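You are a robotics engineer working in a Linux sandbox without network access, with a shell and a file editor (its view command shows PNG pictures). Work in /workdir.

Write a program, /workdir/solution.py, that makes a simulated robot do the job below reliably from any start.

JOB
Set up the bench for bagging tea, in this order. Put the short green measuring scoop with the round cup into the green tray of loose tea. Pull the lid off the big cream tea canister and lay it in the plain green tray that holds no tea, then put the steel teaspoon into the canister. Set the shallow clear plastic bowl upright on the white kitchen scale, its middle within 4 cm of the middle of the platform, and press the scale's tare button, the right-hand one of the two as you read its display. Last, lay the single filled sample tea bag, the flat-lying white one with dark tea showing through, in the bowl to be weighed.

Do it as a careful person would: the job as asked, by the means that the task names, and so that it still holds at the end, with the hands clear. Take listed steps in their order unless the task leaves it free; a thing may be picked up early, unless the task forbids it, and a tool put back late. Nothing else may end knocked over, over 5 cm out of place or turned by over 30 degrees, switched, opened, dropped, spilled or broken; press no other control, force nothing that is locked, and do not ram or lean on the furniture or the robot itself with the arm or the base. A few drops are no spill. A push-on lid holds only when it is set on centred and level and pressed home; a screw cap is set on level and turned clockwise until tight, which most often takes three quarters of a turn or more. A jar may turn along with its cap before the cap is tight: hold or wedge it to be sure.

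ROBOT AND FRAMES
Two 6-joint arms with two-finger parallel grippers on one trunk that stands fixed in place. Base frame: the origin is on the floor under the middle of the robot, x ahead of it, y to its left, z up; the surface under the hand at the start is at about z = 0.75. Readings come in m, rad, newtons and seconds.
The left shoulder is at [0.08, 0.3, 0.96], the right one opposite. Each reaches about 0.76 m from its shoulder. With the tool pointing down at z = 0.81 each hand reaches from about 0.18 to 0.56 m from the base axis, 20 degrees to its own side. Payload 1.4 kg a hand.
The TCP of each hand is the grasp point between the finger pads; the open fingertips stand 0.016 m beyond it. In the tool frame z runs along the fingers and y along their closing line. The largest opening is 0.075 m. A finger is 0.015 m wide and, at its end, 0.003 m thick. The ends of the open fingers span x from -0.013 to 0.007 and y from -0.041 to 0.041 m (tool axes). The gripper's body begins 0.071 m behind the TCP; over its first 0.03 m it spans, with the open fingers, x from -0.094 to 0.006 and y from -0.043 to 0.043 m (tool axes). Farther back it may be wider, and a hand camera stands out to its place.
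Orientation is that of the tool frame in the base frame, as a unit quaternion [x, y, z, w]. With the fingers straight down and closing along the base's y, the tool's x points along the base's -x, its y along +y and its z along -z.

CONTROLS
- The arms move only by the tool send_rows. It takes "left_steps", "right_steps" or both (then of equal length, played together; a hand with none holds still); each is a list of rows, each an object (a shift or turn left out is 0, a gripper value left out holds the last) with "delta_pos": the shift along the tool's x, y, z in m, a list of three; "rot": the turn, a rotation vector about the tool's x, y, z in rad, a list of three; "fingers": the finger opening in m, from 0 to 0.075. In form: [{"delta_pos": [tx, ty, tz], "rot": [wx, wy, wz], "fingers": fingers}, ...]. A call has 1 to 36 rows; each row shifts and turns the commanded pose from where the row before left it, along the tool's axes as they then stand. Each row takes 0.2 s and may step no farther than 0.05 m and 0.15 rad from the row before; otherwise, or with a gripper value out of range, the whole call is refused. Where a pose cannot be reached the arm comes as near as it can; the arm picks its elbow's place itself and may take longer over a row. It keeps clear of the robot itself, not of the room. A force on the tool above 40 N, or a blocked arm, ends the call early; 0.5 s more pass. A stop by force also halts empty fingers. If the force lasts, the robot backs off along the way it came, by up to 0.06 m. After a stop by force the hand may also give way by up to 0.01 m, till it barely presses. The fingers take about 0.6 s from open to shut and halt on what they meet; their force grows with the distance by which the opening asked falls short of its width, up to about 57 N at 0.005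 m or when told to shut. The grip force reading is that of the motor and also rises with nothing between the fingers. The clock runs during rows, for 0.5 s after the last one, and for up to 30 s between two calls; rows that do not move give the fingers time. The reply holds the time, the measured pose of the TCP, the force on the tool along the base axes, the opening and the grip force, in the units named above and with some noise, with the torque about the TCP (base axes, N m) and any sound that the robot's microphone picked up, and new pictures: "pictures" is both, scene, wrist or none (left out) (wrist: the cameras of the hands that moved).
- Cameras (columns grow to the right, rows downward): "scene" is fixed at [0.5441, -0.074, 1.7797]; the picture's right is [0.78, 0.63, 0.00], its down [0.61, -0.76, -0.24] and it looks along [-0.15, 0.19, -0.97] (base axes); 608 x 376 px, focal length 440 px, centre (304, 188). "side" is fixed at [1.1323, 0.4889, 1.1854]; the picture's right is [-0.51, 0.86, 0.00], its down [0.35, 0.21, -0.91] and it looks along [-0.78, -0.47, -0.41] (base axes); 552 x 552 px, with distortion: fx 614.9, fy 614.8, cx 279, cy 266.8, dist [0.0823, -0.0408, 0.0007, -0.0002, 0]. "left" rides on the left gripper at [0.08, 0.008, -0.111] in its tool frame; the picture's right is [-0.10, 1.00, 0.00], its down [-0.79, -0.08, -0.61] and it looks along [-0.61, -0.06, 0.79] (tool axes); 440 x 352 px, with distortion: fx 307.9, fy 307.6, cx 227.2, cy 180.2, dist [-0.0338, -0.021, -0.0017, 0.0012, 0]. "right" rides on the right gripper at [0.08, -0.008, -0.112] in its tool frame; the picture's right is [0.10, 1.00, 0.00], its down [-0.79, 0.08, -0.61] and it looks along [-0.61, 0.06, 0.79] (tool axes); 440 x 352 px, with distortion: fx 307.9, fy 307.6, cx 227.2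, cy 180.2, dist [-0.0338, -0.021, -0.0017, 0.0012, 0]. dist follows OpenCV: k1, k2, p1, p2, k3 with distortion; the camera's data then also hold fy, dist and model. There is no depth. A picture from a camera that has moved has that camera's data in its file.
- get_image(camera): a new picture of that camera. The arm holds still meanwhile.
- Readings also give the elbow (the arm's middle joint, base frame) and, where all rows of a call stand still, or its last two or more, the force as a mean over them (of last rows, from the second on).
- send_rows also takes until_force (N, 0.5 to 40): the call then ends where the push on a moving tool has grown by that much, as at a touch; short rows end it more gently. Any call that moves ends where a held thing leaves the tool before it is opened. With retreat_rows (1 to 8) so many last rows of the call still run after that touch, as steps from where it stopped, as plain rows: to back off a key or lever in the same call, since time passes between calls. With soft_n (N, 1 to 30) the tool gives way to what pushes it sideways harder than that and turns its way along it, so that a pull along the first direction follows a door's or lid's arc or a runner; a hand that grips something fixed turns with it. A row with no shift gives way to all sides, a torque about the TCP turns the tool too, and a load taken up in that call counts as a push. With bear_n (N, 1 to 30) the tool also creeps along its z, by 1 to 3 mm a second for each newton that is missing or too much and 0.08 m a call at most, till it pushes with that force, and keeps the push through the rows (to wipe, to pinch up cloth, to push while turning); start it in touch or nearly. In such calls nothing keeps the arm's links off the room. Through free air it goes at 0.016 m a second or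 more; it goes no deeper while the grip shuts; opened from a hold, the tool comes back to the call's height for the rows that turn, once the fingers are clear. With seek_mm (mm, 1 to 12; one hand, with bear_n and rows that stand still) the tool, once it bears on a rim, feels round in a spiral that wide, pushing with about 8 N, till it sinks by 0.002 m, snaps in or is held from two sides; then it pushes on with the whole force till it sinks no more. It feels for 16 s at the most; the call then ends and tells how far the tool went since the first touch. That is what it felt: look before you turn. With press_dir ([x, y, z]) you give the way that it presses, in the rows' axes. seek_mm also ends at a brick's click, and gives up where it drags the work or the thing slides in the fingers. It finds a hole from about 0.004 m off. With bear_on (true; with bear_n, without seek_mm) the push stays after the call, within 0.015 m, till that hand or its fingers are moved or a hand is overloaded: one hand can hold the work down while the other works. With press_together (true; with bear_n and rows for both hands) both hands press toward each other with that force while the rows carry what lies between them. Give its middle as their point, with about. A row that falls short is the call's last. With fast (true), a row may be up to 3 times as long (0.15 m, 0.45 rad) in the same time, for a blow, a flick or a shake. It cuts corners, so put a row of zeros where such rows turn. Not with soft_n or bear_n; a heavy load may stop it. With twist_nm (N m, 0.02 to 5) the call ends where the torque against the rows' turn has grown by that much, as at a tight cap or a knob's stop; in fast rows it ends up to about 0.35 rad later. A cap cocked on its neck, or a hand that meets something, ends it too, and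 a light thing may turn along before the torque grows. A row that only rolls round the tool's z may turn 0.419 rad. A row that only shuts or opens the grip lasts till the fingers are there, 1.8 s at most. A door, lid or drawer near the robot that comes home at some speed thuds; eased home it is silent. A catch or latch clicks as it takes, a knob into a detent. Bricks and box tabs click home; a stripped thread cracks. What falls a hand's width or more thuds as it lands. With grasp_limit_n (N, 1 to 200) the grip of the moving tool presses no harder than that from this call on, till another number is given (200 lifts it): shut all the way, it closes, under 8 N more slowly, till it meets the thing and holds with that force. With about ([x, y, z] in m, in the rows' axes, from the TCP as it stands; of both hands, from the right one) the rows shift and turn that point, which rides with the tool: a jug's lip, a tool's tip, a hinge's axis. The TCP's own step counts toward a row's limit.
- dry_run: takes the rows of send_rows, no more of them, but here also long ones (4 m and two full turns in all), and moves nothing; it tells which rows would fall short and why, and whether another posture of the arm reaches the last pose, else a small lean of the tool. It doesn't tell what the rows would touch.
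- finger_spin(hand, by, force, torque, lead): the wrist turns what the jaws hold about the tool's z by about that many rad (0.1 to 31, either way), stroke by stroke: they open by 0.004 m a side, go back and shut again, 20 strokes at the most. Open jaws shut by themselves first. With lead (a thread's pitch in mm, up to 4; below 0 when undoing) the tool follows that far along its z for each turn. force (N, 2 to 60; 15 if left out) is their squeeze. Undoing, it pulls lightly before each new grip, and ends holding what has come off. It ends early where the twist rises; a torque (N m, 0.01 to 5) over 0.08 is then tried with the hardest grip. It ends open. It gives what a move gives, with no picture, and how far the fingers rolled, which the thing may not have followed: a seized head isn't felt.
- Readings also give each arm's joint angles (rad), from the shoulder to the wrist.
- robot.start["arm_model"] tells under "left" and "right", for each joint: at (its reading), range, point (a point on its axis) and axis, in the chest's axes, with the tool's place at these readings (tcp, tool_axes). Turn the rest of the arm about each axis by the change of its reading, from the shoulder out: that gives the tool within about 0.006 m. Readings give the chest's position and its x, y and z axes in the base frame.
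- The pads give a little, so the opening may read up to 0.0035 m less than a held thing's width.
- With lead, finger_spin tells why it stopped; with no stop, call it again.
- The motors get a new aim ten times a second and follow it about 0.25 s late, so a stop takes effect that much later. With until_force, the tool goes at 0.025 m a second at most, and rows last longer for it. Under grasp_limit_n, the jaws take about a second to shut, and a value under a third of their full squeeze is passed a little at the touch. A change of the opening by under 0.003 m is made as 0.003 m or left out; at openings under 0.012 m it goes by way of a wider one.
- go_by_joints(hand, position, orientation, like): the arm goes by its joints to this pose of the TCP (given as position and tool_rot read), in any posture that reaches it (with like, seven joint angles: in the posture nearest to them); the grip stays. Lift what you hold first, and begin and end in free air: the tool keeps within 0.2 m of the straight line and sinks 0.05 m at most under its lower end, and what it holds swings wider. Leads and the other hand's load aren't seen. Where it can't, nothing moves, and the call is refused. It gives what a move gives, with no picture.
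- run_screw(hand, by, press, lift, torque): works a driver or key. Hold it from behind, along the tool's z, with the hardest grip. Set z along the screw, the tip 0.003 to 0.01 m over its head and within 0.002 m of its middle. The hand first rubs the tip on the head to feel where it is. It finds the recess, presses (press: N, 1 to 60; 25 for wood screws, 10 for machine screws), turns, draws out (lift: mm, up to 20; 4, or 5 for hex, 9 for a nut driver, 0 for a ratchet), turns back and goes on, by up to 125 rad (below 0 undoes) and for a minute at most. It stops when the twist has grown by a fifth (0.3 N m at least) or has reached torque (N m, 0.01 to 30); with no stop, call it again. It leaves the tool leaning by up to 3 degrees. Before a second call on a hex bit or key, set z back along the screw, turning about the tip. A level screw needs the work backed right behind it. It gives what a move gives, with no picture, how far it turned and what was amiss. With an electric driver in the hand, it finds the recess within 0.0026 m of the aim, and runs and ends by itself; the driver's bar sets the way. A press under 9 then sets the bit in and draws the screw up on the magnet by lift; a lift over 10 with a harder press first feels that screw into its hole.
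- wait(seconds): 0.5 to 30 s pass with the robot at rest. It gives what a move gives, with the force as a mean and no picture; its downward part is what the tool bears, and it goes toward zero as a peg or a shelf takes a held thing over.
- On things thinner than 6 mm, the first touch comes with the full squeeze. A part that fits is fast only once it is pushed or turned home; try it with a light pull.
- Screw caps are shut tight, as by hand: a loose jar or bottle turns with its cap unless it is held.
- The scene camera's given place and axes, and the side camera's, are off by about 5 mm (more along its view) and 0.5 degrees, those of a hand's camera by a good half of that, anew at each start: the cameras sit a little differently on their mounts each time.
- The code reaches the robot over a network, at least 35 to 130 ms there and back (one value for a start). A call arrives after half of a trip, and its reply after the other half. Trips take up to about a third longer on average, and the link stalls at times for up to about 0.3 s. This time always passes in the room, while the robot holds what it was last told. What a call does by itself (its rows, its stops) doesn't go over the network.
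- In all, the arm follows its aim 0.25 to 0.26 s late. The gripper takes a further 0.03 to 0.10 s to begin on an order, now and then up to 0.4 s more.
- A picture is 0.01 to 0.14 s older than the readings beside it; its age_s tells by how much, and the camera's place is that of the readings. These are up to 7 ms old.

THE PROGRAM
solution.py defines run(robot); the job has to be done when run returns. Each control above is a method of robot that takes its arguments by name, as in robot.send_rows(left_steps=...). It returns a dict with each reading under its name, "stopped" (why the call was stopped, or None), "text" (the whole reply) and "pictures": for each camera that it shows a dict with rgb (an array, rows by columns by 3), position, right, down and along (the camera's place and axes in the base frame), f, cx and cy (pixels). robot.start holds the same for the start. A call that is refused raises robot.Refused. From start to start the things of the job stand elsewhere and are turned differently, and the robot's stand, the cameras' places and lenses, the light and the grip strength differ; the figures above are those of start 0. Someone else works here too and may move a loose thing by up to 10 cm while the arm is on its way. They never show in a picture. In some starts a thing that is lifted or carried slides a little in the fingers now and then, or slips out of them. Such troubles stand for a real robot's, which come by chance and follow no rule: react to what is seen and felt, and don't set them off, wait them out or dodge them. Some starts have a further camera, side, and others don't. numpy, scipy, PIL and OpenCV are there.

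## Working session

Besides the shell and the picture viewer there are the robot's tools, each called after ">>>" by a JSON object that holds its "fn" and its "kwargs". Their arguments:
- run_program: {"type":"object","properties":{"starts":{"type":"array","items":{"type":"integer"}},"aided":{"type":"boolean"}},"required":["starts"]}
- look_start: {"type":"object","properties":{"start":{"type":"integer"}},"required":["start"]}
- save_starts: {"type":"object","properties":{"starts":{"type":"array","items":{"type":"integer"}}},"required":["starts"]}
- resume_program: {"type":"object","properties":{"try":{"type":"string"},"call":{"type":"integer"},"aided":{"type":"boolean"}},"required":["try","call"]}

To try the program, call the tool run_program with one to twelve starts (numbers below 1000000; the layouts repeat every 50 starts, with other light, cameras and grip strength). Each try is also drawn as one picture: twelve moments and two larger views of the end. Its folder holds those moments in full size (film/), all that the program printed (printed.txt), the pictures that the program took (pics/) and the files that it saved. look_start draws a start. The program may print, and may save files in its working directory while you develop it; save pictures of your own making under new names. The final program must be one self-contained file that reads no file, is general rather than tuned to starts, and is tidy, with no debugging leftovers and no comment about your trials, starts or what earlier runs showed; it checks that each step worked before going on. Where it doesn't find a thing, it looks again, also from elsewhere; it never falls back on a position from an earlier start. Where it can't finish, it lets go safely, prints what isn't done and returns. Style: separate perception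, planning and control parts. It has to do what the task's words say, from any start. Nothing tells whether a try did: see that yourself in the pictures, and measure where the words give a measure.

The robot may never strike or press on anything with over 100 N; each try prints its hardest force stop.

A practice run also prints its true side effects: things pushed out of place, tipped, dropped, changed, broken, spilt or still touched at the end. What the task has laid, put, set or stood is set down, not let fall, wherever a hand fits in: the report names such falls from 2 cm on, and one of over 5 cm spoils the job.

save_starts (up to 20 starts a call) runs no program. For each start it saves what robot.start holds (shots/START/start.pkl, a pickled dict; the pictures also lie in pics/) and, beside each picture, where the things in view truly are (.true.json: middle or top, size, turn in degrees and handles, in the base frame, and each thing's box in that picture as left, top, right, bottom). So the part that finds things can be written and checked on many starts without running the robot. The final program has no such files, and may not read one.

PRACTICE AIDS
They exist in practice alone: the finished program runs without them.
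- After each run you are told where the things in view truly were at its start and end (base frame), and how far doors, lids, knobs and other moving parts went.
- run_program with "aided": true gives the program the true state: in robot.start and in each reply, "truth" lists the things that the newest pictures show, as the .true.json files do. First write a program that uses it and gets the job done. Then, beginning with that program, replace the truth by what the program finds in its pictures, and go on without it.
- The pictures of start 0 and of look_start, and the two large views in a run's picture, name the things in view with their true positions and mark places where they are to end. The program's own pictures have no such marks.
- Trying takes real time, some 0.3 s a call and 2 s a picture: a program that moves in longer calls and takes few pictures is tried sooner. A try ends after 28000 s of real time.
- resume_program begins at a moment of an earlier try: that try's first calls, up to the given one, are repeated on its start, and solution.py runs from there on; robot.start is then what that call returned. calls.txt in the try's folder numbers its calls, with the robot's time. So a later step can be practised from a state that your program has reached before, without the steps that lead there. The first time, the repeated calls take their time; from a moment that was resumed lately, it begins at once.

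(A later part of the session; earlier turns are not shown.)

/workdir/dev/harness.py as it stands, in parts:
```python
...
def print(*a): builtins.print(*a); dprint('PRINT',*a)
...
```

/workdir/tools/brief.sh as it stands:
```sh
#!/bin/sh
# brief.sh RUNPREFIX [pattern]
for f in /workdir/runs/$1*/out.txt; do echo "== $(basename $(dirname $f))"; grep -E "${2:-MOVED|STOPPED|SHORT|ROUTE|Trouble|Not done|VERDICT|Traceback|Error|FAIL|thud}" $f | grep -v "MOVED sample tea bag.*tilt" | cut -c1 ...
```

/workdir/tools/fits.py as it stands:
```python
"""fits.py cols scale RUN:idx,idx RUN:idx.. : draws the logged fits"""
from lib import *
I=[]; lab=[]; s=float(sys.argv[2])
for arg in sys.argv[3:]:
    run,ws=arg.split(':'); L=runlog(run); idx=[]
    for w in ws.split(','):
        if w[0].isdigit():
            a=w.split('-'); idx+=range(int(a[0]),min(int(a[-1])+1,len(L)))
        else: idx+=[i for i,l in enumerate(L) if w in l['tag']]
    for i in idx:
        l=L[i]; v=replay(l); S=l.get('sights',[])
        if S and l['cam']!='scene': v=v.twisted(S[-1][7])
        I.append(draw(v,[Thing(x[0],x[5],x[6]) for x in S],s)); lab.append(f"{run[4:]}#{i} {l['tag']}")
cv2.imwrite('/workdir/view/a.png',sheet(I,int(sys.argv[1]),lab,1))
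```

>>> {"fn": "run_program", "kwargs": {"starts": [22,23,24,25,26,27,28,29,30,31], "aided": true}}

```text
start 22: the program ran to its end; ended at 289 s after 237 calls; force stops 0; side effects: none; picture: runs/016_start22/film.png
truly, at the start (base frame, m): measuring scoop middle [0.585, 0.178, 0.767], turned -123.0 degrees; tea tray middle [0.602, 0.02, 0.78], turned -88.0 degrees; stock canister middle [0.358, 0.18, 0.8], turned -168.0 degrees; spare tray top [0.591, 0.186, 0.754], turned -87.0 degrees; teaspoon middle [0.35, -0.15, 0.757], turned 0.0 degrees; weighing bowl middle [0.37, 0.0, 0.769], turned -90.0 degrees; scale platform top [0.529, -0.164, 0.782], turned -90.0 degrees; tare button middle [0.439, -0.151, 0.772], slid to -0.0 (shut 0.0, open 0.002); sample tea bag middle [0.34, -0.3, 0.757], turned -90.0 degrees; lid middle [0.358, 0.18, 0.858], turned -168.0 degrees; filled tea bag middle [0.503, 0.323, 0.825], turned -89.0 degrees; empty tea bag middle [0.477, -0.306, 0.758]; empty tea bag middle [0.476, -0.302, 0.756]; filled tea bag middle [0.523, 0.324, 0.825], turned -90.0 degrees; empty tea bag middle [0.484, -0.312, 0.756]; empty tea bag middle [0.487, -0.316, 0.757]
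truly, at the end (base frame, m): measuring scoop middle [0.535, 0.015, 0.779], turned -161.0 degrees; tea tray middle [0.602, 0.02, 0.78], turned -89.0 degrees; stock canister middle [0.358, 0.18, 0.8], turned -168.0 degrees; spare tray top [0.591, 0.186, 0.754], turned -87.0 degrees; teaspoon middle [0.391, 0.184, 0.817], turned 174.0 degrees; weighing bowl middle [0.543, -0.156, 0.801], turned -169.0 degrees; scale platform top [0.529, -0.164, 0.782], turned -90.0 degrees; tare button middle [0.439, -0.151, 0.772], slid to -0.0 (shut 0.0, open 0.002); sample tea bag middle [0.548, -0.157, 0.794]; empty tea bag middle [0.467, -0.308, 0.754]; empty tea bag middle [0.477, -0.306, 0.758]; empty tea bag middle [0.476, -0.302, 0.756]; empty tea bag middle [0.487, -0.316, 0.757]; filled tea bag middle [0.517, 0.474, 0.826], turned -89.0 degrees; power button middle [0.445, -0.131, 0.772], slid to -0.0 (shut 0.0, open 0.002); pink basket middle [0.547, -0.312, 0.786], turned -91.0 degrees
truly, parts that move: tare button slides from 0 (shut) to 2 (open) mm: -0 at the start, -0 to 1.5 on the way, -0 at the end; power button slides from 0 (shut) to 2 (open) mm: -0 at the start, -0 to -0 on the way, -0 at the end
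The bench is set up.

start 23: the program ran to its end; ended at 296 s after 251 calls; force stops 0; side effects: none; picture: runs/016_start23/film.png
truly, at the start (base frame, m): measuring scoop middle [0.685, 0.178, 0.767], turned -123.0 degrees; tea tray middle [0.702, 0.02, 0.78], turned -88.0 degrees; stock canister middle [0.438, 0.171, 0.8], turned -3.0 degrees; spare tray top [0.691, 0.186, 0.754], turned -87.0 degrees; teaspoon middle [0.45, -0.15, 0.757], turned 0.0 degrees; weighing bowl middle [0.47, 0.0, 0.769], turned -90.0 degrees; scale platform top [0.629, -0.164, 0.782], turned -90.0 degrees; tare button middle [0.539, -0.151, 0.772], slid to -0.0 (shut 0.0, open 0.002); sample tea bag middle [0.44, -0.3, 0.757], turned -90.0 degrees; lid middle [0.438, 0.171, 0.858], turned -3.0 degrees; empty tea bag middle [0.567, -0.308, 0.754]; empty tea bag middle [0.576, -0.302, 0.756]; empty tea bag middle [0.577, -0.306, 0.758]; filled tea bag middle [0.603, 0.323, 0.825], turned -89.0 degrees; empty tea bag middle [0.587, -0.316, 0.757]; filled tea bag middle [0.623, 0.324, 0.825], turned -90.0 degrees
truly, at the end (base frame, m): measuring scoop middle [0.634, 0.023, 0.784], turned -168.0 degrees; tea tray middle [0.701, 0.021, 0.78], turned -89.0 degrees; stock canister middle [0.437, 0.171, 0.8], turned -3.0 degrees; spare tray top [0.691, 0.185, 0.754], turned -87.0 degrees; teaspoon middle [0.444, 0.143, 0.815], turned 108.0 degrees; weighing bowl middle [0.638, -0.151, 0.801], turned -100.0 degrees; scale platform top [0.629, -0.164, 0.782], turned -90.0 degrees; tare button middle [0.539, -0.151, 0.772], slid to -0.0 (shut 0.0, open 0.002); sample tea bag middle [0.639, -0.147, 0.794]; empty tea bag middle [0.577, -0.306, 0.758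]; empty tea bag middle [0.576, -0.302, 0.756]; empty tea bag middle [0.587, -0.316, 0.757]; power button middle [0.545, -0.131, 0.772], slid to -0.0 (shut 0.0, open 0.002); filled tea bag middle [0.617, 0.474, 0.826], turned -89.0 degrees; filled tea bag middle [0.61, 0.4, 0.825], turned -89.0 degrees; pink basket middle [0.647, -0.312, 0.786], turned -91.0 degrees
truly, parts that move: tare button slides from 0 (shut) to 2 (open) mm: -0 at the start, -0 to 1.5 on the way, -0 at the end; power button slides from 0 (shut) to 2 (open) mm: -0 at the start, -0 to -0 on the way, -0 at the end
The bench is set up.

start 24: the program ran to its end; ended at 361 s after 288 calls; force stops 0; side effects: sample bag on the floor; sample bag was dropped, not set down; sample tea bag was let fall 97 cm into its place; picture: runs/016_start24/film.png
truly, at the start (base frame, m): measuring scoop middle [0.635, 0.228, 0.767], turned -123.0 degrees; tea tray middle [0.652, 0.07, 0.78], turned -88.0 degrees; stock canister middle [0.42, 0.22, 0.8], turned -90.0 degrees; spare tray top [0.641, 0.236, 0.754], turned -87.0 degrees; teaspoon middle [0.382, -0.126, 0.757], turned -87.0 degrees; weighing bowl middle [0.42, 0.05, 0.769], turned -90.0 degrees; scale platform top [0.579, -0.114, 0.782], turned -90.0 degrees; tare button middle [0.489, -0.101, 0.772], slid to -0.0 (shut 0.0, open 0.002); sample tea bag middle [0.39, -0.25, 0.757], turned -90.0 degrees; lid middle [0.42, 0.22, 0.858], turned -90.0 degrees; empty tea bag middle [0.517, -0.258, 0.754]; empty tea bag middle [0.527, -0.256, 0.758]; filled tea bag middle [0.553, 0.373, 0.825], turned -89.0 degrees; empty tea bag middle [0.526, -0.252, 0.756]; empty tea bag middle [0.537, -0.266, 0.757]; filled tea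 bag middle [0.573, 0.374, 0.825], turned -90.0 degrees
truly, at the end (base frame, m): measuring scoop middle [0.584, 0.064, 0.782], turned -164.0 degrees; tea tray middle [0.652, 0.07, 0.78], turned -89.0 degrees; stock canister middle [0.419, 0.22, 0.8], turned -90.0 degrees; spare tray top [0.641, 0.235, 0.754], turned -87.0 degrees; teaspoon middle [0.432, 0.223, 0.809], turned -131.0 degrees; weighing bowl middle [0.593, -0.102, 0.801], turned -105.0 degrees; scale platform top [0.579, -0.114, 0.782], turned -90.0 degrees; tare button middle [0.489, -0.101, 0.772], slid to -0.0 (shut 0.0, open 0.002); sample tea bag middle [0.275, -0.315, 0.007]; empty tea bag middle [0.517, -0.259, 0.75]; empty tea bag middle [0.527, -0.256, 0.758]; empty tea bag middle [0.526, -0.252, 0.756]; empty tea bag middle [0.537, -0.266, 0.757]; filled tea bag middle [0.56, 0.45, 0.825], turned -89.0 degrees; filled tea bag middle [0.567, 0.524, 0.826], turned -89.0 degrees; filled tea bag middle [0.553, 0.373, 0.825], turned -89.0 degrees
truly, parts that move: tare button slides from 0 (shut) to 2 (open) mm: -0 at the start, -0 to 1.3 on the way, -0 at the end; power button slides from 0 (shut) to 2 (open) mm: -0 at the start, -0 to -0 on the way, -0 at the end
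Trouble: the right arm was stopped: stopped in row 1 (right hand): the held thing left the tool; the commanded pose is now the measured one.
Trouble: the right hand finds no way to take the bag.
Trouble: the bag is not where it was.
Trouble: the bag is not where it was.
Trouble: the bag was not found.
Trouble: the right hand finds no way to take the bag.
Not done: lay the sample bag in the bowl.

start 25: the program ran to its end; ended at 282 s after 257 calls; force stops 0; side effects: none; picture: runs/016_start25/film.png
truly, at the start (base frame, m): measuring scoop middle [0.635, 0.278, 0.767], turned -123.0 degrees; tea tray middle [0.652, 0.12, 0.78], turned -88.0 degrees; stock canister middle [0.42, 0.27, 0.8], turned -90.0 degrees; spare tray top [0.641, 0.286, 0.754], turned -87.0 degrees; teaspoon middle [0.405, -0.071, 0.757], turned 85.0 degrees; weighing bowl middle [0.42, 0.1, 0.769], turned -90.0 degrees; scale platform top [0.579, -0.064, 0.782], turned -90.0 degrees; tare button middle [0.489, -0.051, 0.772], slid to -0.0 (shut 0.0, open 0.002); sample tea bag middle [0.39, -0.2, 0.757], turned -90.0 degrees; lid middle [0.42, 0.27, 0.858], turned -90.0 degrees; empty tea bag middle [0.517, -0.208, 0.754]; empty tea bag middle [0.527, -0.206, 0.758]; empty tea bag middle [0.526, -0.202, 0.756]; empty tea bag middle [0.537, -0.216, 0.757]; empty tea bag middle [0.534, -0.212, 0.756]; filled tea bag middle [0.553, 0.423, 0.825], turned -89.0 degrees
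truly, at the end (base frame, m): measuring scoop middle [0.582, 0.115, 0.784], turned -159.0 degrees; tea tray middle [0.652, 0.12, 0.78], turned -89.0 degrees; stock canister middle [0.419, 0.27, 0.8], turned -90.0 degrees; spare tray top [0.641, 0.285, 0.754], turned -87.0 degrees; teaspoon middle [0.424, 0.27, 0.807], turned -161.0 degrees; weighing bowl middle [0.594, -0.046, 0.801], turned -109.0 degrees; scale platform top [0.579, -0.064, 0.782], turned -90.0 degrees; tare button middle [0.489, -0.051, 0.772], slid to -0.0 (shut 0.0, open 0.002); sample tea bag middle [0.596, -0.047, 0.794]; empty tea bag middle [0.517, -0.208, 0.752]; empty tea bag middle [0.527, -0.206, 0.758]; empty tea bag middle [0.526, -0.202, 0.756]; empty tea bag middle [0.534, -0.212, 0.756]; empty tea bag middle [0.537, -0.216, 0.757]; filled tea bag middle [0.56, 0.5, 0.825], turned -89.0 degrees; filled tea bag middle [0.553, 0.423, 0.825], turned -89.0 degrees
truly, parts that move: tare button slides from 0 (shut) to 2 (open) mm: -0 at the start, -0 to 1.5 on the way, -0 at the end; power button slides from 0 (shut) to 2 (open) mm: -0 at the start, -0 to -0 on the way, -0 at the end
The bench is set up.

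start 26: the program ran to its end; ended at 283 s after 250 calls; force stops 0; side effects: none; picture: runs/016_start26/film.png
truly, at the start (base frame, m): measuring scoop middle [0.635, 0.178, 0.767], turned -123.0 degrees; tea tray middle [0.652, 0.02, 0.78], turned -88.0 degrees; stock canister middle [0.392, 0.168, 0.8], turned 95.0 degrees; spare tray top [0.641, 0.186, 0.754], turned -87.0 degrees; teaspoon middle [0.396, -0.171, 0.757], turned -97.0 degrees; weighing bowl middle [0.42, 0.0, 0.769], turned -90.0 degrees; scale platform top [0.579, -0.164, 0.782], turned -90.0 degrees; tare button middle [0.489, -0.151, 0.772], slid to -0.0 (shut 0.0, open 0.002); sample tea bag middle [0.39, -0.3, 0.757], turned -90.0 degrees; lid middle [0.392, 0.168, 0.858], turned 95.0 degrees; empty tea bag middle [0.517, -0.308, 0.754]; filled tea bag middle [0.553, 0.323, 0.825], turned -89.0 degrees; empty tea bag middle [0.527, -0.306, 0.758]; empty tea bag middle [0.526, -0.302, 0.756]; empty tea bag middle [0.537, -0.316, 0.757]; filled tea bag middle [0.573, 0.324, 0.825], turned -90.0 degrees
truly, at the end (base frame, m): measuring scoop middle [0.585, 0.019, 0.78], turned -151.0 degrees; tea tray middle [0.652, 0.02, 0.78], turned -89.0 degrees; stock canister middle [0.391, 0.168, 0.8], turned 96.0 degrees; spare tray top [0.641, 0.186, 0.754], turned -87.0 degrees; teaspoon middle [0.402, 0.166, 0.808], turned -174.0 degrees; weighing bowl middle [0.6, -0.159, 0.801], turned -167.0 degrees; scale platform top [0.579, -0.164, 0.782], turned -90.0 degrees; tare button middle [0.489, -0.151, 0.772], slid to -0.0 (shut 0.0, open 0.002); sample tea bag middle [0.602, -0.156, 0.794]; empty tea bag middle [0.517, -0.308, 0.752]; empty tea bag middle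 [0.527, -0.306, 0.758]; empty tea bag middle [0.526, -0.302, 0.756]; empty tea bag middle [0.537, -0.316, 0.757]; power button middle [0.495, -0.131, 0.772], slid to -0.0 (shut 0.0, open 0.002); filled tea bag middle [0.567, 0.474, 0.826], turned -89.0 degrees; filled tea bag middle [0.56, 0.4, 0.825], turned -89.0 degrees
truly, parts that move: tare button slides from 0 (shut) to 2 (open) mm: -0 at the start, -0 to 1.5 on the way, -0 at the end; power button slides from 0 (shut) to 2 (open) mm: -0 at the start, -0 to -0 on the way, -0 at the end
The bench is set up.

start 27: the program ran to its end; ended at 295 s after 249 calls; force stops 0; side effects: none; picture: runs/016_start27/film.png
truly, at the start (base frame, m): measuring scoop middle [0.635, 0.228, 0.767], turned -123.0 degrees; tea tray middle [0.652, 0.07, 0.78], turned -88.0 degrees; stock canister middle [0.399, 0.211, 0.8], turned -98.0 degrees; spare tray top [0.641, 0.236, 0.754], turned -87.0 degrees; teaspoon middle [0.4, -0.1, 0.757], turned 0.0 degrees; weighing bowl middle [0.42, 0.05, 0.769], turned -90.0 degrees; scale platform top [0.579, -0.114, 0.782], turned -90.0 degrees; tare button middle [0.489, -0.101, 0.772], slid to -0.0 (shut 0.0, open 0.002); sample tea bag middle [0.39, -0.25, 0.757], turned -90.0 degrees; lid middle [0.399, 0.211, 0.858], turned -98.0 degrees; empty tea bag middle [0.517, -0.258, 0.754]; empty tea bag middle [0.527, -0.256, 0.758]; empty tea bag middle [0.526, -0.252, 0.756]; filled tea bag middle [0.553, 0.373, 0.825], turned -89.0 degrees; empty tea bag middle [0.537, -0.266, 0.757]; filled tea bag middle [0.573, 0.374, 0.825], turned -90.0 degrees
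truly, at the end (base frame, m): measuring scoop middle [0.585, 0.069, 0.782], turned -166.0 degrees; tea tray middle [0.652, 0.07, 0.78], turned -89.0 degrees; stock canister middle [0.398, 0.211, 0.8], turned -99.0 degrees; spare tray top [0.641, 0.234, 0.754], turned -87.0 degrees; teaspoon middle [0.396, 0.195, 0.809], turned 78.0 degrees; weighing bowl middle [0.589, -0.101, 0.801], turned -161.0 degrees; scale platform top [0.579, -0.114, 0.782], turned -90.0 degrees; tare button middle [0.489, -0.101, 0.772], slid to -0.0 (shut 0.0, open 0.002); sample tea bag middle [0.593, -0.1, 0.794]; empty tea bag middle [0.517, -0.258, 0.754]; empty tea bag middle [0.527, -0.256, 0.758]; empty tea bag middle [0.526, -0.252, 0.756]; empty tea bag middle [0.537, -0.266, 0.757]; filled tea bag middle [0.56, 0.45, 0.825], turned -89.0 degrees; filled tea bag middle [0.567, 0.524, 0.826], turned -89.0 degrees; filled tea bag middle [0.553, 0.373, 0.825], turned -89.0 degrees
truly, parts that move: tare button slides from 0 (shut) to 2 (open) mm: -0 at the start, -0 to 1.5 on the way, -0 at the end; power button slides from 0 (shut) to 2 (open) mm: -0 at the start, -0 to -0 on the way, -0 at the end
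The bench is set up.

start 28: the program ran to its end; ended at 274 s after 248 calls; force stops 0; side effects: none; picture: runs/016_start28/film.png
truly, at the start (base frame, m): measuring scoop middle [0.635, 0.228, 0.767], turned -123.0 degrees; tea tray middle [0.652, 0.07, 0.78], turned -88.0 degrees; stock canister middle [0.4, 0.229, 0.8], turned 74.0 degrees; spare tray top [0.641, 0.236, 0.754], turned -87.0 degrees; teaspoon middle [0.376, -0.114, 0.757], turned -81.0 degrees; weighing bowl middle [0.42, 0.05, 0.769], turned -90.0 degrees; scale platform top [0.579, -0.114, 0.782], turned -90.0 degrees; tare button middle [0.489, -0.101, 0.772], slid to -0.0 (shut 0.0, open 0.002); sample tea bag middle [0.39, -0.25, 0.757], turned -90.0 degrees; lid middle [0.4, 0.229, 0.858], turned 74.0 degrees; empty tea bag middle [0.517, -0.258, 0.754]; empty tea bag middle [0.526, -0.263, 0.755]; empty tea bag middle [0.527, -0.256, 0.758]; empty tea bag middle [0.526, -0.252, 0.756]; filled tea bag middle [0.553, 0.373, 0.825], turned -89.0 degrees; empty tea bag middle [0.534, -0.262, 0.756]
truly, at the end (base frame, m): measuring scoop middle [0.583, 0.065, 0.782], turned -155.0 degrees; tea tray middle [0.652, 0.07, 0.78], turned -89.0 degrees; stock canister middle [0.399, 0.229, 0.8], turned 75.0 degrees; spare tray top [0.64, 0.235, 0.754], turned -87.0 degrees; teaspoon middle [0.407, 0.232, 0.808], turned -132.0 degrees; weighing bowl middle [0.597, -0.106, 0.801], turned -113.0 degrees; scale platform top [0.579, -0.114, 0.782], turned -90.0 degrees; tare button middle [0.489, -0.101, 0.772], slid to -0.0 (shut 0.0, open 0.002); sample tea bag middle [0.601, -0.11, 0.794]; empty tea bag middle [0.517, -0.259, 0.754]; empty tea bag middle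 [0.526, -0.263, 0.755]; empty tea bag middle [0.527, -0.257, 0.758]; empty tea bag middle [0.526, -0.253, 0.756]; empty tea bag middle [0.534, -0.263, 0.756]; empty tea bag middle [0.537, -0.267, 0.757]; filled tea bag middle [0.56, 0.45, 0.825], turned -89.0 degrees
truly, parts that move: tare button slides from 0 (shut) to 2 (open) mm: -0 at the start, -0 to 1.5 on the way, -0 at the end; power button slides from 0 (shut) to 2 (open) mm: -0 at the start, -0 to -0 on the way, -0 at the end
The bench is set up.

start 29: the program ran to its end; ended at 288 s after 255 calls; force stops 0; side effects: none; picture: runs/016_start29/film.png
truly, at the start (base frame, m): measuring scoop middle [0.635, 0.228, 0.767], turned -123.0 degrees; tea tray middle [0.652, 0.07, 0.78], turned -88.0 degrees; stock canister middle [0.386, 0.24, 0.8], turned 2.0 degrees; spare tray top [0.641, 0.236, 0.754], turned -87.0 degrees; teaspoon middle [0.401, -0.128, 0.757], turned 100.0 degrees; weighing bowl middle [0.42, 0.05, 0.769], turned -90.0 degrees; scale platform top [0.579, -0.114, 0.782], turned -90.0 degrees; tare button middle [0.489, -0.101, 0.772], slid to -0.0 (shut 0.0, open 0.002); sample tea bag middle [0.39, -0.25, 0.757], turned -90.0 degrees; lid middle [0.386, 0.24, 0.858], turned 2.0 degrees; empty tea bag middle [0.517, -0.258, 0.754]; empty tea bag middle [0.527, -0.256, 0.758]; empty tea bag middle [0.526, -0.252, 0.756]; filled tea bag middle [0.553, 0.373, 0.825], turned -89.0 degrees; empty tea bag middle [0.537, -0.266, 0.757]; filled tea bag middle [0.573, 0.374, 0.825], turned -90.0 degrees
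truly, at the end (base frame, m): measuring scoop middle [0.583, 0.067, 0.783], turned -159.0 degrees; tea tray middle [0.652, 0.07, 0.78], turned -89.0 degrees; stock canister middle [0.386, 0.24, 0.8], turned 2.0 degrees; spare tray top [0.641, 0.235, 0.754], turned -87.0 degrees; teaspoon middle [0.407, 0.248, 0.812], turned -168.0 degrees; weighing bowl middle [0.589, -0.102, 0.801], turned -106.0 degrees; scale platform top [0.579, -0.114, 0.782], turned -90.0 degrees; tare button middle [0.489, -0.101, 0.772], slid to -0.0 (shut 0.0, open 0.002); sample tea bag middle [0.592, -0.102, 0.794]; empty tea bag middle [0.522, -0.258, 0.754]; empty tea bag middle [0.532, -0.257, 0.758]; empty tea bag middle [0.531, -0.252, 0.756]; empty tea bag middle [0.542, -0.267, 0.757]; filled tea bag middle [0.56, 0.45, 0.825], turned -89.0 degrees; filled tea bag middle [0.567, 0.524, 0.826], turned -89.0 degrees; filled tea bag middle [0.553, 0.373, 0.825], turned -89.0 degrees
truly, parts that move: tare button slides from 0 (shut) to 2 (open) mm: -0 at the start, -0 to 1.5 on the way, -0 at the end; power button slides from 0 (shut) to 2 (open) mm: -0 at the start, -0 to -0 on the way, -0 at the end
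The bench is set up.

start 30: the program ran to its end; ended at 275 s after 237 calls; force stops 0; side effects: none; picture: runs/016_start30/film.png
truly, at the start (base frame, m): measuring scoop middle [0.585, 0.278, 0.767], turned -123.0 degrees; tea tray middle [0.602, 0.12, 0.78], turned -88.0 degrees; stock canister middle [0.355, 0.259, 0.8], turned 3.0 degrees; spare tray top [0.591, 0.286, 0.754], turned -87.0 degrees; teaspoon middle [0.35, -0.05, 0.757], turned 0.0 degrees; weighing bowl middle [0.37, 0.1, 0.769], turned -90.0 degrees; scale platform top [0.529, -0.064, 0.782], turned -90.0 degrees; tare button middle [0.439, -0.051, 0.772], slid to -0.0 (shut 0.0, open 0.002); sample tea bag middle [0.34, -0.2, 0.757], turned -90.0 degrees; lid middle [0.355, 0.259, 0.858], turned 3.0 degrees; empty tea bag middle [0.467, -0.208, 0.754]; empty tea bag middle [0.477, -0.206, 0.758]; empty tea bag middle [0.487, -0.216, 0.757]; empty tea bag middle [0.484, -0.212, 0.756]; filled tea bag middle [0.503, 0.423, 0.825], turned -89.0 degrees; empty tea bag middle [0.476, -0.202, 0.756]
truly, at the end (base frame, m): measuring scoop middle [0.538, 0.12, 0.781], turned -143.0 degrees; tea tray middle [0.6, 0.122, 0.78], turned -89.0 degrees; stock canister middle [0.354, 0.26, 0.8], turned 3.0 degrees; spare tray top [0.591, 0.286, 0.754], turned -87.0 degrees; teaspoon middle [0.359, 0.251, 0.808], turned 66.0 degrees; weighing bowl middle [0.54, -0.054, 0.801], turned -175.0 degrees; scale platform top [0.529, -0.064, 0.782], turned -90.0 degrees; tare button middle [0.439, -0.051, 0.772], slid to -0.0 (shut 0.0, open 0.002); sample tea bag middle [0.546, -0.055, 0.794]; filled tea bag middle [0.51, 0.5, 0.825], turned -89.0 degrees; filled tea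 bag middle [0.503, 0.423, 0.825], turned -89.0 degrees; empty tea bag middle [0.467, -0.209, 0.75]; empty tea bag middle [0.477, -0.206, 0.758]; empty tea bag middle [0.476, -0.202, 0.756]; empty tea bag middle [0.487, -0.216, 0.757]; empty tea bag middle [0.484, -0.212, 0.756]
truly, parts that move: tare button slides from 0 (shut) to 2 (open) mm: -0 at the start, -0 to 1.5 on the way, -0 at the end; power button slides from 0 (shut) to 2 (open) mm: -0 at the start, -0 to -0 on the way, -0 at the end
The bench is set up.

start 31: the program ran to its end; ended at 286 s after 257 calls; force stops 0; side effects: none; picture: runs/016_start31/film.png
truly, at the start (base frame, m): measuring scoop middle [0.635, 0.278, 0.767], turned -123.0 degrees; tea tray middle [0.652, 0.12, 0.78], turned -88.0 degrees; stock canister middle [0.401, 0.258, 0.8], turned -177.0 degrees; spare tray top [0.641, 0.286, 0.754], turned -87.0 degrees; teaspoon middle [0.387, -0.075, 0.757], turned 102.0 degrees; weighing bowl middle [0.42, 0.1, 0.769], turned -90.0 degrees; scale platform top [0.579, -0.064, 0.782], turned -90.0 degrees; tare button middle [0.489, -0.051, 0.772], slid to -0.0 (shut 0.0, open 0.002); sample tea bag middle [0.39, -0.2, 0.757], turned -90.0 degrees; lid middle [0.401, 0.258, 0.858], turned -177.0 degrees; empty tea bag middle [0.517, -0.208, 0.754]; empty tea bag middle [0.526, -0.213, 0.755]; empty tea bag middle [0.527, -0.206, 0.758]; empty tea bag middle [0.526, -0.202, 0.756]; empty tea bag middle [0.537, -0.216, 0.757]; empty tea bag middle [0.534, -0.212, 0.756]
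truly, at the end (base frame, m): measuring scoop middle [0.586, 0.117, 0.785], turned -155.0 degrees; tea tray middle [0.652, 0.12, 0.78], turned -89.0 degrees; stock canister middle [0.4, 0.258, 0.8], turned -178.0 degrees; spare tray top [0.641, 0.286, 0.754], turned -87.0 degrees; teaspoon middle [0.404, 0.266, 0.807], turned -135.0 degrees; weighing bowl middle [0.594, -0.055, 0.801], turned -122.0 degrees; scale platform top [0.579, -0.064, 0.782], turned -90.0 degrees; tare button middle [0.489, -0.051, 0.772], slid to -0.0 (shut 0.0, open 0.002); sample tea bag middle [0.598, -0.054, 0.794]; empty tea bag middle [0.517, -0.208, 0.754]; empty tea bag middle [0.526, -0.213, 0.755]; empty tea bag middle [0.527, -0.206, 0.758]; empty tea bag middle [0.526, -0.202, 0.756]; empty tea bag middle [0.534, -0.212, 0.756]; empty tea bag middle [0.537, -0.216, 0.757]; filled tea bag middle [0.56, 0.5, 0.825], turned -89.0 degrees
truly, parts that move: tare button slides from 0 (shut) to 2 (open) mm: -0 at the start, -0 to 1.5 on the way, -0 at the end; power button slides from 0 (shut) to 2 (open) mm: -0 at the start, -0 to -0 on the way, -0 at the end
The bench is set up.
```

```bash
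cd /workdir && sed -n '/pressed tare/,$p' runs/016_start24/out.txt | cut -c1-200 | head -40; tools/brief.sh 016 "MOVED|SHORT|ROUTE|VERDICT|Traceback|Error|thud|FAIL" 150 | grep -v -A0 "start24" | grep -v "bag" | head -40; grep -h "JUDGE spoon" runs/016*/out.txt | cut -c10- | tr '\n' ';'
```

```text
[192|232s]   pressed tare err [ 0  0 -2] deg [ 0.  0. -0.] lead [ -5   0 -17] f [-1.7 -0.2  5.5] open 0.0 41.8 T[ 490 -101  771] yaw0 tilt0 z
[196|239s]    see#32 S bowl q0.85 [ 586 -110  783] yaw-0 err [-7 -8  1] 
[198|242s]    see#33 r bowl q1.08 [ 594 -105  780] yaw0 err [ 1 -3 -2]  tw [ 0. -0. -0.]
[200|245s]    see#34 r bag q1.20 [ 387 -253  750] yaw-0 err [-3 -3  0] -0 tw [-0.   0.1  0.2]
[200|245s] hold bag right -0.49 [ 362 -253  765] pit30 lat5 roll9 rm0.55
[204|249s]    conf#35 r bag q0.98 [ 389 -251  744] yaw0 err [-1 -1 -6] 0 tw [ 0.   0.2 -0. ]
[213|257s]     steps z/press/f 13/0/2 9/0/3 5/0/1 1/0/4 1/4/12 1/8/16 1/12/23
[213|257s]   at bag err [0 0 1] deg [-0.2 -0.1 -0.2] lead [-4  0 -8] f [-7.  -0.5 14.6] open 75.0 0.0 T[ 390 -250  757] yaw-90 tilt93 z[746 768]
[214|259s] STOPPED stopped in row 1 (right hand): the held thing left the tool; the commanded pose is now the measured one
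[214|259s] PRINT Trouble: the right arm was stopped: stopped in row 1 (right hand): the held thing left the tool; the commanded pose is now the measured one.
[217|263s]    like#36 bag 0.58
[217|263s]    see#36 S bag q0.66 [ 500 -248  750] yaw-3
[219|267s]    see#37 r bowl q1.08 [ 593 -105  779] yaw0 err [ 0 -3 -3]  tw [ 0.1 -0.1  0. ]
[221|269s]    see#38 r bag q0.64 [ 524 -313  750] yaw0 tw [-0. -0. -0.]
[221|269s] PRINT Trouble: the right hand finds no way to take the bag.
[226|275s]    see#40 r bowl q1.08 [ 593 -104  780] yaw0 err [ 0 -2 -2]  tw [ 0.1 -0.1  0. ]
[228|278s]    see#41 r bag q0.00 FAIL [ 581 -429  750] yaw119 tw [ 0.  0. -0.]
[230|281s]    see#42 r bag q0.00 FAIL [ 644 -369  750] yaw-161 tw [0. 0. 0.]
[230|281s] PRINT Trouble: the bag is not where it was.
[235|287s]    see#44 r bowl q1.07 [ 593 -104  780] yaw0 err [ 0 -2 -2]  tw [ 0.  -0.1 -0. ]
[237|289s]    see#45 S bag q0.67 [ 744 -331  750] yaw177
[239|293s]    see#46 r bag q0.53 FAIL [ 854 -304  750] yaw88 tw [ 0.  -0.  -0.1]
[241|296s]    see#47 r bag q0.27 FAIL [ 634 -262  750] yaw-5 tw [-0.  -0.   0.1]
[241|296s] PRINT Trouble: the bag is not where it was.
[246|303s]    see#49 r bowl q1.07 [ 596 -101  780] yaw0 err [ 3  1 -2]  tw [-0.1 -0.1  0.1]
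[248|305s]    see#50 S bag q0.67 [ 744 -331  750] yaw177
[251|309s]    see#51 r bag q0.08 FAIL [ 381 -114  750] yaw70 tw [-0.  -0.  -0.1]
[255|313s]    see#52 r bag q0.15 FAIL [438  59 750] yaw-126 tw [0.  0.  0.1]
[259|320s]    see#53 l bag q0.48 FAIL [439 242 750] yaw-159 tw [ 0.  -0.   0.1]
[261|322s]    see#54 l bag q0.19 FAIL [418 244 750] yaw-20 tw [-0. -0.  0.]
[265|330s]    see#55 r bag q0.48 FAIL [ 532 -345  750] yaw88 tw [-0.   0.   0.1]
[267|332s]    see#56 r bag q0.22 FAIL [503 -87 750] yaw-46 tw [ 0.  0. -0.]
[271|339s]    see#57 l bag q0.10 FAIL [510 -58 750] yaw-80 tw [ 0.  0. -0.]
[273|341s]    see#58 l bag q0.24 FAIL [433 276 750] yaw-52 tw [-0. -0.  0.]
[273|341s] PRINT Trouble: the bag was not found.
[278|348s]    see#60 r bowl q1.09 [ 596 -101  780] yaw0 err [ 3  1 -2]  tw [-0.1 -0.1  0.1]
[280|350s]    see#61 S bag q0.67 [ 744 -331  750] yaw177
[282|354s]    see#62 r bag q0.49 FAIL [ 839 -313  750] yaw-88 tw [-0. -0. -0.]
[284|356s]    see#63 r bag q0.64 [ 857 -253  750] yaw-90 tw [-0. -0. -0.]
[284|356s] PRINT Trouble: the right hand finds no way to take the bag.
== 016_start22
== 016_start23
--
== 016_start25
[12|20s] MOVED measuring scoop [635 278 767] -> [643 279 767] tilt 0 hands [618 290 834] [ 260 -338 1000]
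[13|21s] MOVED measuring scoop [643 279 767] -> [700 286 767] tilt 0 hands [615 292 826] [ 260 -338 1000]
[14|23s]    conf#4 l scoop q0.15 FAIL [643 290 754] yaw-121 err [-63  -6   0] -0 tw [-0.  0. -0.]
== 016_start26
[242|272s] MOVED weighing bowl [ 599 -150  801] -> [ 600 -159  801] tilt 0 hands [ 224  501 1000] [ 577 -152  810]
== 016_start27
== 016_start28
== 016_start29
== 016_start30
[135|158s] MOVED teaspoon [359 240 820] -> [357 244 816] tilt 48 hands [ 219  499 1000] [ 384  -20 1024]
[170|202s] MOVED teaspoon [357 244 816] -> [358 248 811] tilt 48 hands [ 219  500 1000] [400 -56 998]
== 016_start31
]    JUDGE spoon 0.027 2.262593;]    JUDGE spoon 0.164 1.147339;]    JUDGE spoon 0.237 2.0709622;]    JUDGE spoon 0.465 1.9324638;]    JUDGE spoon 0.035 2.4449613;]    JUDGE spoon 0.040 1.416874;]    JUDGE spoon 0.594 1.72193;]    JUDGE spoon 0.018 2.490682;]    JUDGE spoon -0.058 2.588828;]    JUDGE spoon 0.149 3.226246;
```

```bash
cd /workdir && grep -h -E -A1 "  at bag" runs/01[456]*/out.txt | grep -E "at bag|shut bag|STOPPED" | cut -c1-175 | sed 's/deg \[[^]]*\]//' | awk 'NR%2==1{a=$0;next}{sub(/.*at bag/,"",a); sub(/T\[.*/,"",a); b=$0; sub(/.*shut bag/,"",b); sub(/yaw.*tilt[0-9]*/,"",b); print a,"|",b}' ; python3 tools/fits.py 3 1.3 016_start24:34,35,36
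```

```text
 err [0 0 2]  lead [-2 -1 -6] f [-3.9 -1.4  9.3] open 74.6 0.0  |  err [1 1 2]  lead [-3 -1 -7] f [-2.8 -1.6  6.5] open 37.7 1.3 T[ 441 -200  758]  z
 err [1 0 2]  lead [-3 -2 -6] f [-3.7 -0.7  9.7] open 74.8 0.1  |  err [1 0 2]  lead [-3 -1 -6] f [-2.3  0.1  7.9] open 38.5 3.1 T[ 389 -250  772]  z
 err [0 0 3]  lead [-3  0 -7] f [-5.7 -2.2  9.1] open 74.5 0.0  |  err [1 1 3]  lead [-4  0 -7] f [-4.6 -1.3  8. ] open 37.8 2.8 T[ 438 -250  772]  z
 err [0 0 2]  lead [-2 -1 -6] f [-2.2  1.4  7.7] open 74.5 0.0  |  err [ 1 -1  3]  lead [-3  0 -7] f [-2.6  0.4  5. ] open 37.8 1.0 T[ 441 -252  767]  z
 err [0 1 1]  lead [-3 -1 -6] f [-0.3 -0.5  6.4] open 74.8 0.1  |  err [1 1 1]  lead [-3 -1 -6] f [-0.8 -0.5  6.2] open 38.1 1.5 T[ 389 -251  771]  z
 err [0 0 2]  lead [-2  1 -6] f [-3.2 -0.8  4.4] open 74.6 0.0  |  err [1 0 2]  lead [-2  2 -6] f [-2.5 -0.6  3. ] open 35.6 0.9 T[ 439 -303  772]  z
 err [0 0 0]  lead [-4 -2 -6] f [0.5 0.8 6.9] open 74.9 0.1  |  err [1 0 0]  lead [-4 -2 -6] f [0.4 0.6 6.4] open 38.5 2.9 T[ 339 -248  771]  z
 err [1 0 2]  lead [-3  0 -7] f [-3.1 -0.4  2.2] open 74.7 0.0  |  err [1 0 2]  lead [-3  0 -7] f [-1.6 -0.   3.1] open 37.8 0.4 T[ 440 -302  758]  z
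 err [-1  0  2]  lead [ 0 -2 -5] f [-5.   3.2 11.3] open 74.8 0.0  |  err [ 1 -2  2]  lead [-1  0 -5] f [-3.9  0.2  7.7] open 38.0 0.6 T[ 390 -251  771]  z
 err [-1  0  2]  lead [  1   2 -11] f [-8.8 -1.2 16.4] open 75.0 0.1  |  err [1 0 2]  lead [ -1   2 -11] f [-8.2 -1.1 13.2] open 38.6 3.6 T[ 442 -251  767]  z
 err [0 0 2]  lead [ -1   1 -12] f [-4.  -2.2 14.3] open 74.5 0.1  |  err [1 0 1]  lead [ -3   1 -12] f [-5.2 -1.7 13.7] open 38.6 5.4 T[ 389 -253  772]  z
 err [ 1 -1  2]  lead [ -3   2 -10] f [-9.6  3.9 17.9] open 74.8 0.0  |  err [ 2 -1  2]  lead [ -4   2 -10] f [-7.3  0.6 16.1] open 38.2 3.8 T[ 389 -302  773]  z
 err [ 0 -1  0]  lead [ -1   0 -12] f [-3.8  0.  17.7] open 74.8 0.1  |  err [ 1 -1  0]  lead [ -2   1 -12] f [-3.7 -0.5 16.9] open 39.3 7.9 T[ 340 -252  770]  z
 err [0 0 2]  lead [ -1  -1 -11] f [-8.6 -0.5 16.2] open 74.6 0.1  |  err [2 3 2]  lead [ -3  -4 -11] f [-6.9 -0.9 12.8] open 38.2 0.0 T[ 392 -199  771]  z
 err [-1  1  1]  lead [  0  -1 -11] f [-9.5 -0.5 16.6] open 74.7 0.1  |  err [1 0 2]  lead [ -1  -1 -11] f [-8.2  0.3 14.4] open 38.9 4.9 T[ 441 -300  757]  z
 err [0 0 2]  lead [ -1  -1 -11] f [-8.7 -4.  15.5] open 74.4 0.1  |  err [3 2 2]  lead [ -4  -3 -10] f [-4.7 -1.4 10. ] open 38.5 0.6 T[ 443 -198  767]  z
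 err [-1 -1  1]  lead [ -1   1 -10] f [-2.8  0.4 11.5] open 74.9 0.1  |  err [ 0 -1  1]  lead [ -2   1 -10] f [-1.9  0.5 12.6] open 38.9 6.7 T[ 340 -301  770]  z
 err [ 1 -1  1]  lead [ -1  -1 -13] f [-6.8  1.9 15.7] open 74.5 0.0  |  err [ 3 -2  2]  lead [ -3   1 -13] f [-4.8  0.6 12.1] open 38.2 3.2 T[ 442 -302  758]  z
 err [0 0 1]  lead [-4  0 -8] f [-7.  -0.5 14.6] open 75.0 0.0  | [214|259s] STOPPED stopped in row 1 (right hand): the held thing left the tool; the commanded pose is now the measured one
 err [0 0 2]  lead [ -2   1 -11] f [-4.7 -1.7 14.4] open 74.5 0.1  |  err [3 1 2]  lead [ -5   0 -11] f [-3.7 -1.5 12.6] open 38.6 0.0 T[ 390 -202  772]  z
 err [-1 -1  1]  lead [ -2   1 -11] f [-5.   0.9 12.5] open 74.5 0.2  |  err [1 0 1]  lead [ -3   1 -12] f [-3.7  0.4 12.9] open 38.3 4.6 T[ 390 -301  771]  z
 err [ 0 -1  2]  lead [ -2   0 -10] f [-5.5 -0.5 15.6] open 74.7 0.1  |  err [2 0 2]  lead [ -4   0 -10] f [-5.1 -0.3 13.9] open 39.0 6.5 T[ 389 -251  772]  z
 err [ 0 -1  2]  lead [ -2   0 -10] f [-7.6 -0.8 18.7] open 74.7 0.0  |  err [1 0 2]  lead [-3  0 -9] f [-7.2 -0.8 16.1] open 38.9 5.2 T[ 389 -251  772]  z
 err [1 0 1]  lead [ -4   1 -10] f [-6.1 -0.3 16.1] open 74.8 0.1  |  err [2 0 1]  lead [ -5   1 -10] f [-5.5 -1.3 13.1] open 38.6 6.0 T[ 388 -252  773]  z
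 err [0 0 0]  lead [ -2   0 -10] f [-2.3 -1.1 12. ] open 74.8 0.0  |  err [1 0 0]  lead [ -3   0 -10] f [-2.6 -0.6 11.6] open 38.4 4.7 T[ 340 -201  770]  z
 err [ 0 -1  1]  lead [ -2   1 -12] f [-6.8 -1.2 18. ] open 74.9 0.1  |  err [ 3 -1  2]  lead [ -4   1 -12] f [-5.9 -0.8 14.5] open 38.4 3.7 T[ 389 -202  773]  z
```

View /workdir/view/a.png

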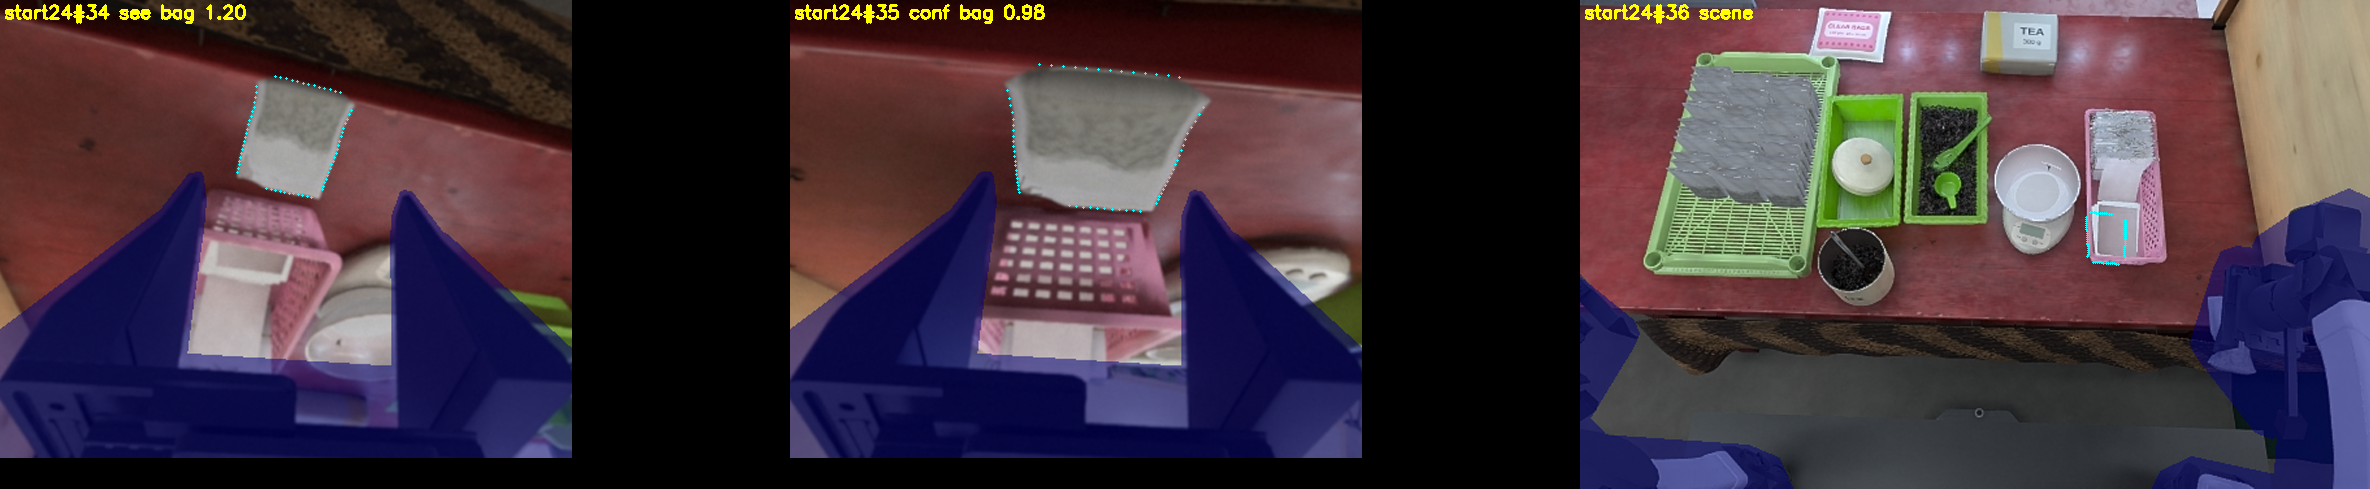

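```bash
cd /workdir && grep -h "S basket" runs/01[456]*/out.txt | cut -c1-80 | awk '{print $5,$6}' | sort | uniq -c | tr '\n' ';'; echo; grep "basket" runs/016_start24/out.txt; cat dev/e5.py | head -40; sed -n 200,216p runs/016_start24/calls.txt | tr '\n' ';'
```

```text
      1 q0.51 [;      1 q0.56 [;      1 q0.57 [;      1 q0.58 [;      1 q0.62 [;      1 q0.67 [;      1 q0.71 [;      1 q0.74 [;      1 q0.77 [;      2 q0.80 [;      1 q0.82 [;      1 q0.88 [;      1 q0.90 [;      3 q0.91 [;      2 q0.93 [;      3 q0.96 [;      8 q0.98 [;      1 q0.99 [;
[5|6s]    see#0 S basket q0.88 [ 586 -269  753] yaw179 err [-11  -7   3] -0
def run(robot):
    try: run2(robot)
    finally: save()
def arc(a,p,O,**kw):
    k=a.kinematics; q0=k.inverse(a.aim_place,a.aim_axes)[0]; q1=k.inverse(p,O)[0]
    P,A=k.forward(q0+np.linspace(0,1,50)[:,None]*(q1-q0))
    n=int(max(np.linalg.norm(np.diff(P,axis=0),axis=1).max()*49/0.04,np.linalg.norm(rotation_vector(A[1:]@np.swapaxes(A[:-1],1,2)),axis=1).max()*49/0.13))+1
    a.follow(*k.forward(q0+np.linspace(0,1,n+1)[1:,None]*(q1-q0)),**kw)
def run2(robot):
    R=np.radians; L=Arm(robot,'left'); Rt=Arm(robot,'right')
    L.shift(0.1*UP); Rt.shift(0.1*UP)
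    snap(L,'calib'); snap(Rt,'calib')
    parkL=(np.array([0.22,0.50,1.0]),tool_axes(R(50),R(5))); parkR=(np.array([0.24,-0.34,1.0]),tool_axes(R(-10),R(5)))
    arc(L,*parkL); arc(Rt,*parkR); snap(L,'parked',['scene'])
    W=true_things(LOG[-1]['truth']+robot.start['truth'])
    def visit(a,g,O,hs,tag):
        dprint(tag,a.kinematics.room(g,O))
        for i,h in enumerate(hs):
            if i==0:
                if a.aim_place[2]<0.96: a.shift(UP*(0.96-a.aim_place[2]))
                arc(a,np.r_[g[:2],max(0.96,g[2]+h)],O)
            a.reach(g+h*UP,O,tries=2); snap(a,f'{tag}{int(h*1000)}')
    def pitch_for(a,p,f,lo):
        for pi in range(lo,60,2):
            if min(a.kinematics.room(p,f(R(pi))),a.kinematics.room(p+0.15*UP,f(R(pi))))>0.2: return f(R(pi))
    s=W['scoop']; h=L.kinematics.heading(s.place); tip=s.place+0.014*UP-0.022*direction(h)
    O=pitch_for(L,tip,lambda p:tool_axes(h,p,R(-90),R(-12)),20); visit(L,tip-0.014*O[:,2],O,[0.10,0.05],'scoop')
    O=pitch_for(L,tip,lambda p:tool_axes(h,p,R(-90),R(-30)),20); visit(L,tip-0.014*O[:,2]+[0.01,0.04,0],O,[0.13],'scoopT')
    k=W['canister'].place+0.125*UP; O=tool_axes(L.kinematics.heading(k),R(30)); visit(L,k,O,[0.08,0.035],'lid')
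    t=W['plain tray'].place+0.05*UP; O=pitch_for(L,t,lambda p:tool_axes(R(10),p),20); visit(L,t-[0.04,0,0],O,[0.16],'tray')
    sp=W['spoon']; a=L if abs(sp.yaw)<0.3 else Rt
    O=tool_axes(sp.yaw+(np.pi if sp.yaw<-0.3 else 0),R(15 if sp.yaw<-0.3 else 30)); g=sp.point([-0.042,0,0.002])-O@[0,0,FINGER_TIP]
    if a is Rt: L.shift(0.05*UP); arc(L,*parkL)
    visit(a,g,O,[0.10,0.04],'spoon')
    if a is L: L.shift(0.15*UP); arc(L,*parkL)
    b=W['bowl']; h=Rt.kinematics.heading(b.place); tip=b.place+0.022*UP-0.07*direction(h)
    O=pitch_for(Rt,tip,lambda p:tool_axes(h,p,R(-90),R(-10)),22); visit(Rt,tip-0.014*O[:,2],O,[0.11,0.055],'bowl')
    t=W['scale'].point(TARE_BUTTON); O=tool_axes(R(5),R(26)); visit(Rt,t-0.016*O[:,2],O,[0.11,0.05,0.02],'scale')
    t=W['bag'].point([-0.015,0,0.002]); O=tool_axes(0,R(15)); visit(Rt,t-0.016*O[:,2],O,[0.10,0.05,0.025],'bag')
    Rt.shift(0.1*UP)
200 245.1 s send_rows;201 246.7 s send_rows;202 247.5 s send_rows;203 248.4 s send_rows;204 249.2 s send_rows;205 250.2 s send_rows;206 251.4 s send_rows;207 252.2 s send_rows;208 253.1 s send_rows;209 253.9 s send_rows;210 254.7 s send_rows;211 255.6 s send_rows;212 256.4 s send_rows;213 257.2 s send_rows;214 258.8 s send_rows;215 261.1 s send_rows;216 263.3 s send_rows;
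```

```bash
cd /workdir && cat > solution.py <<'E'
import numpy as np, cv2
def show(r,tag):
    t=[t for t in r.get('truth',[]) if t['name']=='sample tea bag']
    print(tag,r['stopped'],'open %.1f'%(1000*r['right_opening']),r['right_gripper_force'],r['right_contact_force'],t and (t[0].get('centre'),t[0].get('foot_top_z')))
def run(robot):
    I=[]
    for o in (0.075,0.068,0.062,0.056,0.050,0.044,0.038,0.038):
        r=robot.send_rows(right_steps=[{'fingers':o}],pictures='wrist'); show(r,o); I.append(r['pictures']['right']['rgb'][:,:,::-1])
    for k in range(4):
        r=robot.send_rows(right_steps=[{'delta_pos':[0.004,0,-0.009]}],pictures='wrist'); show(r,'up'); I.append(r['pictures']['right']['rgb'][:,:,::-1])
    cv2.imwrite('mine.png',np.vstack([np.hstack(I[i:i+4]) for i in (0,4,8)]))
E
```

```text
(no output)
```

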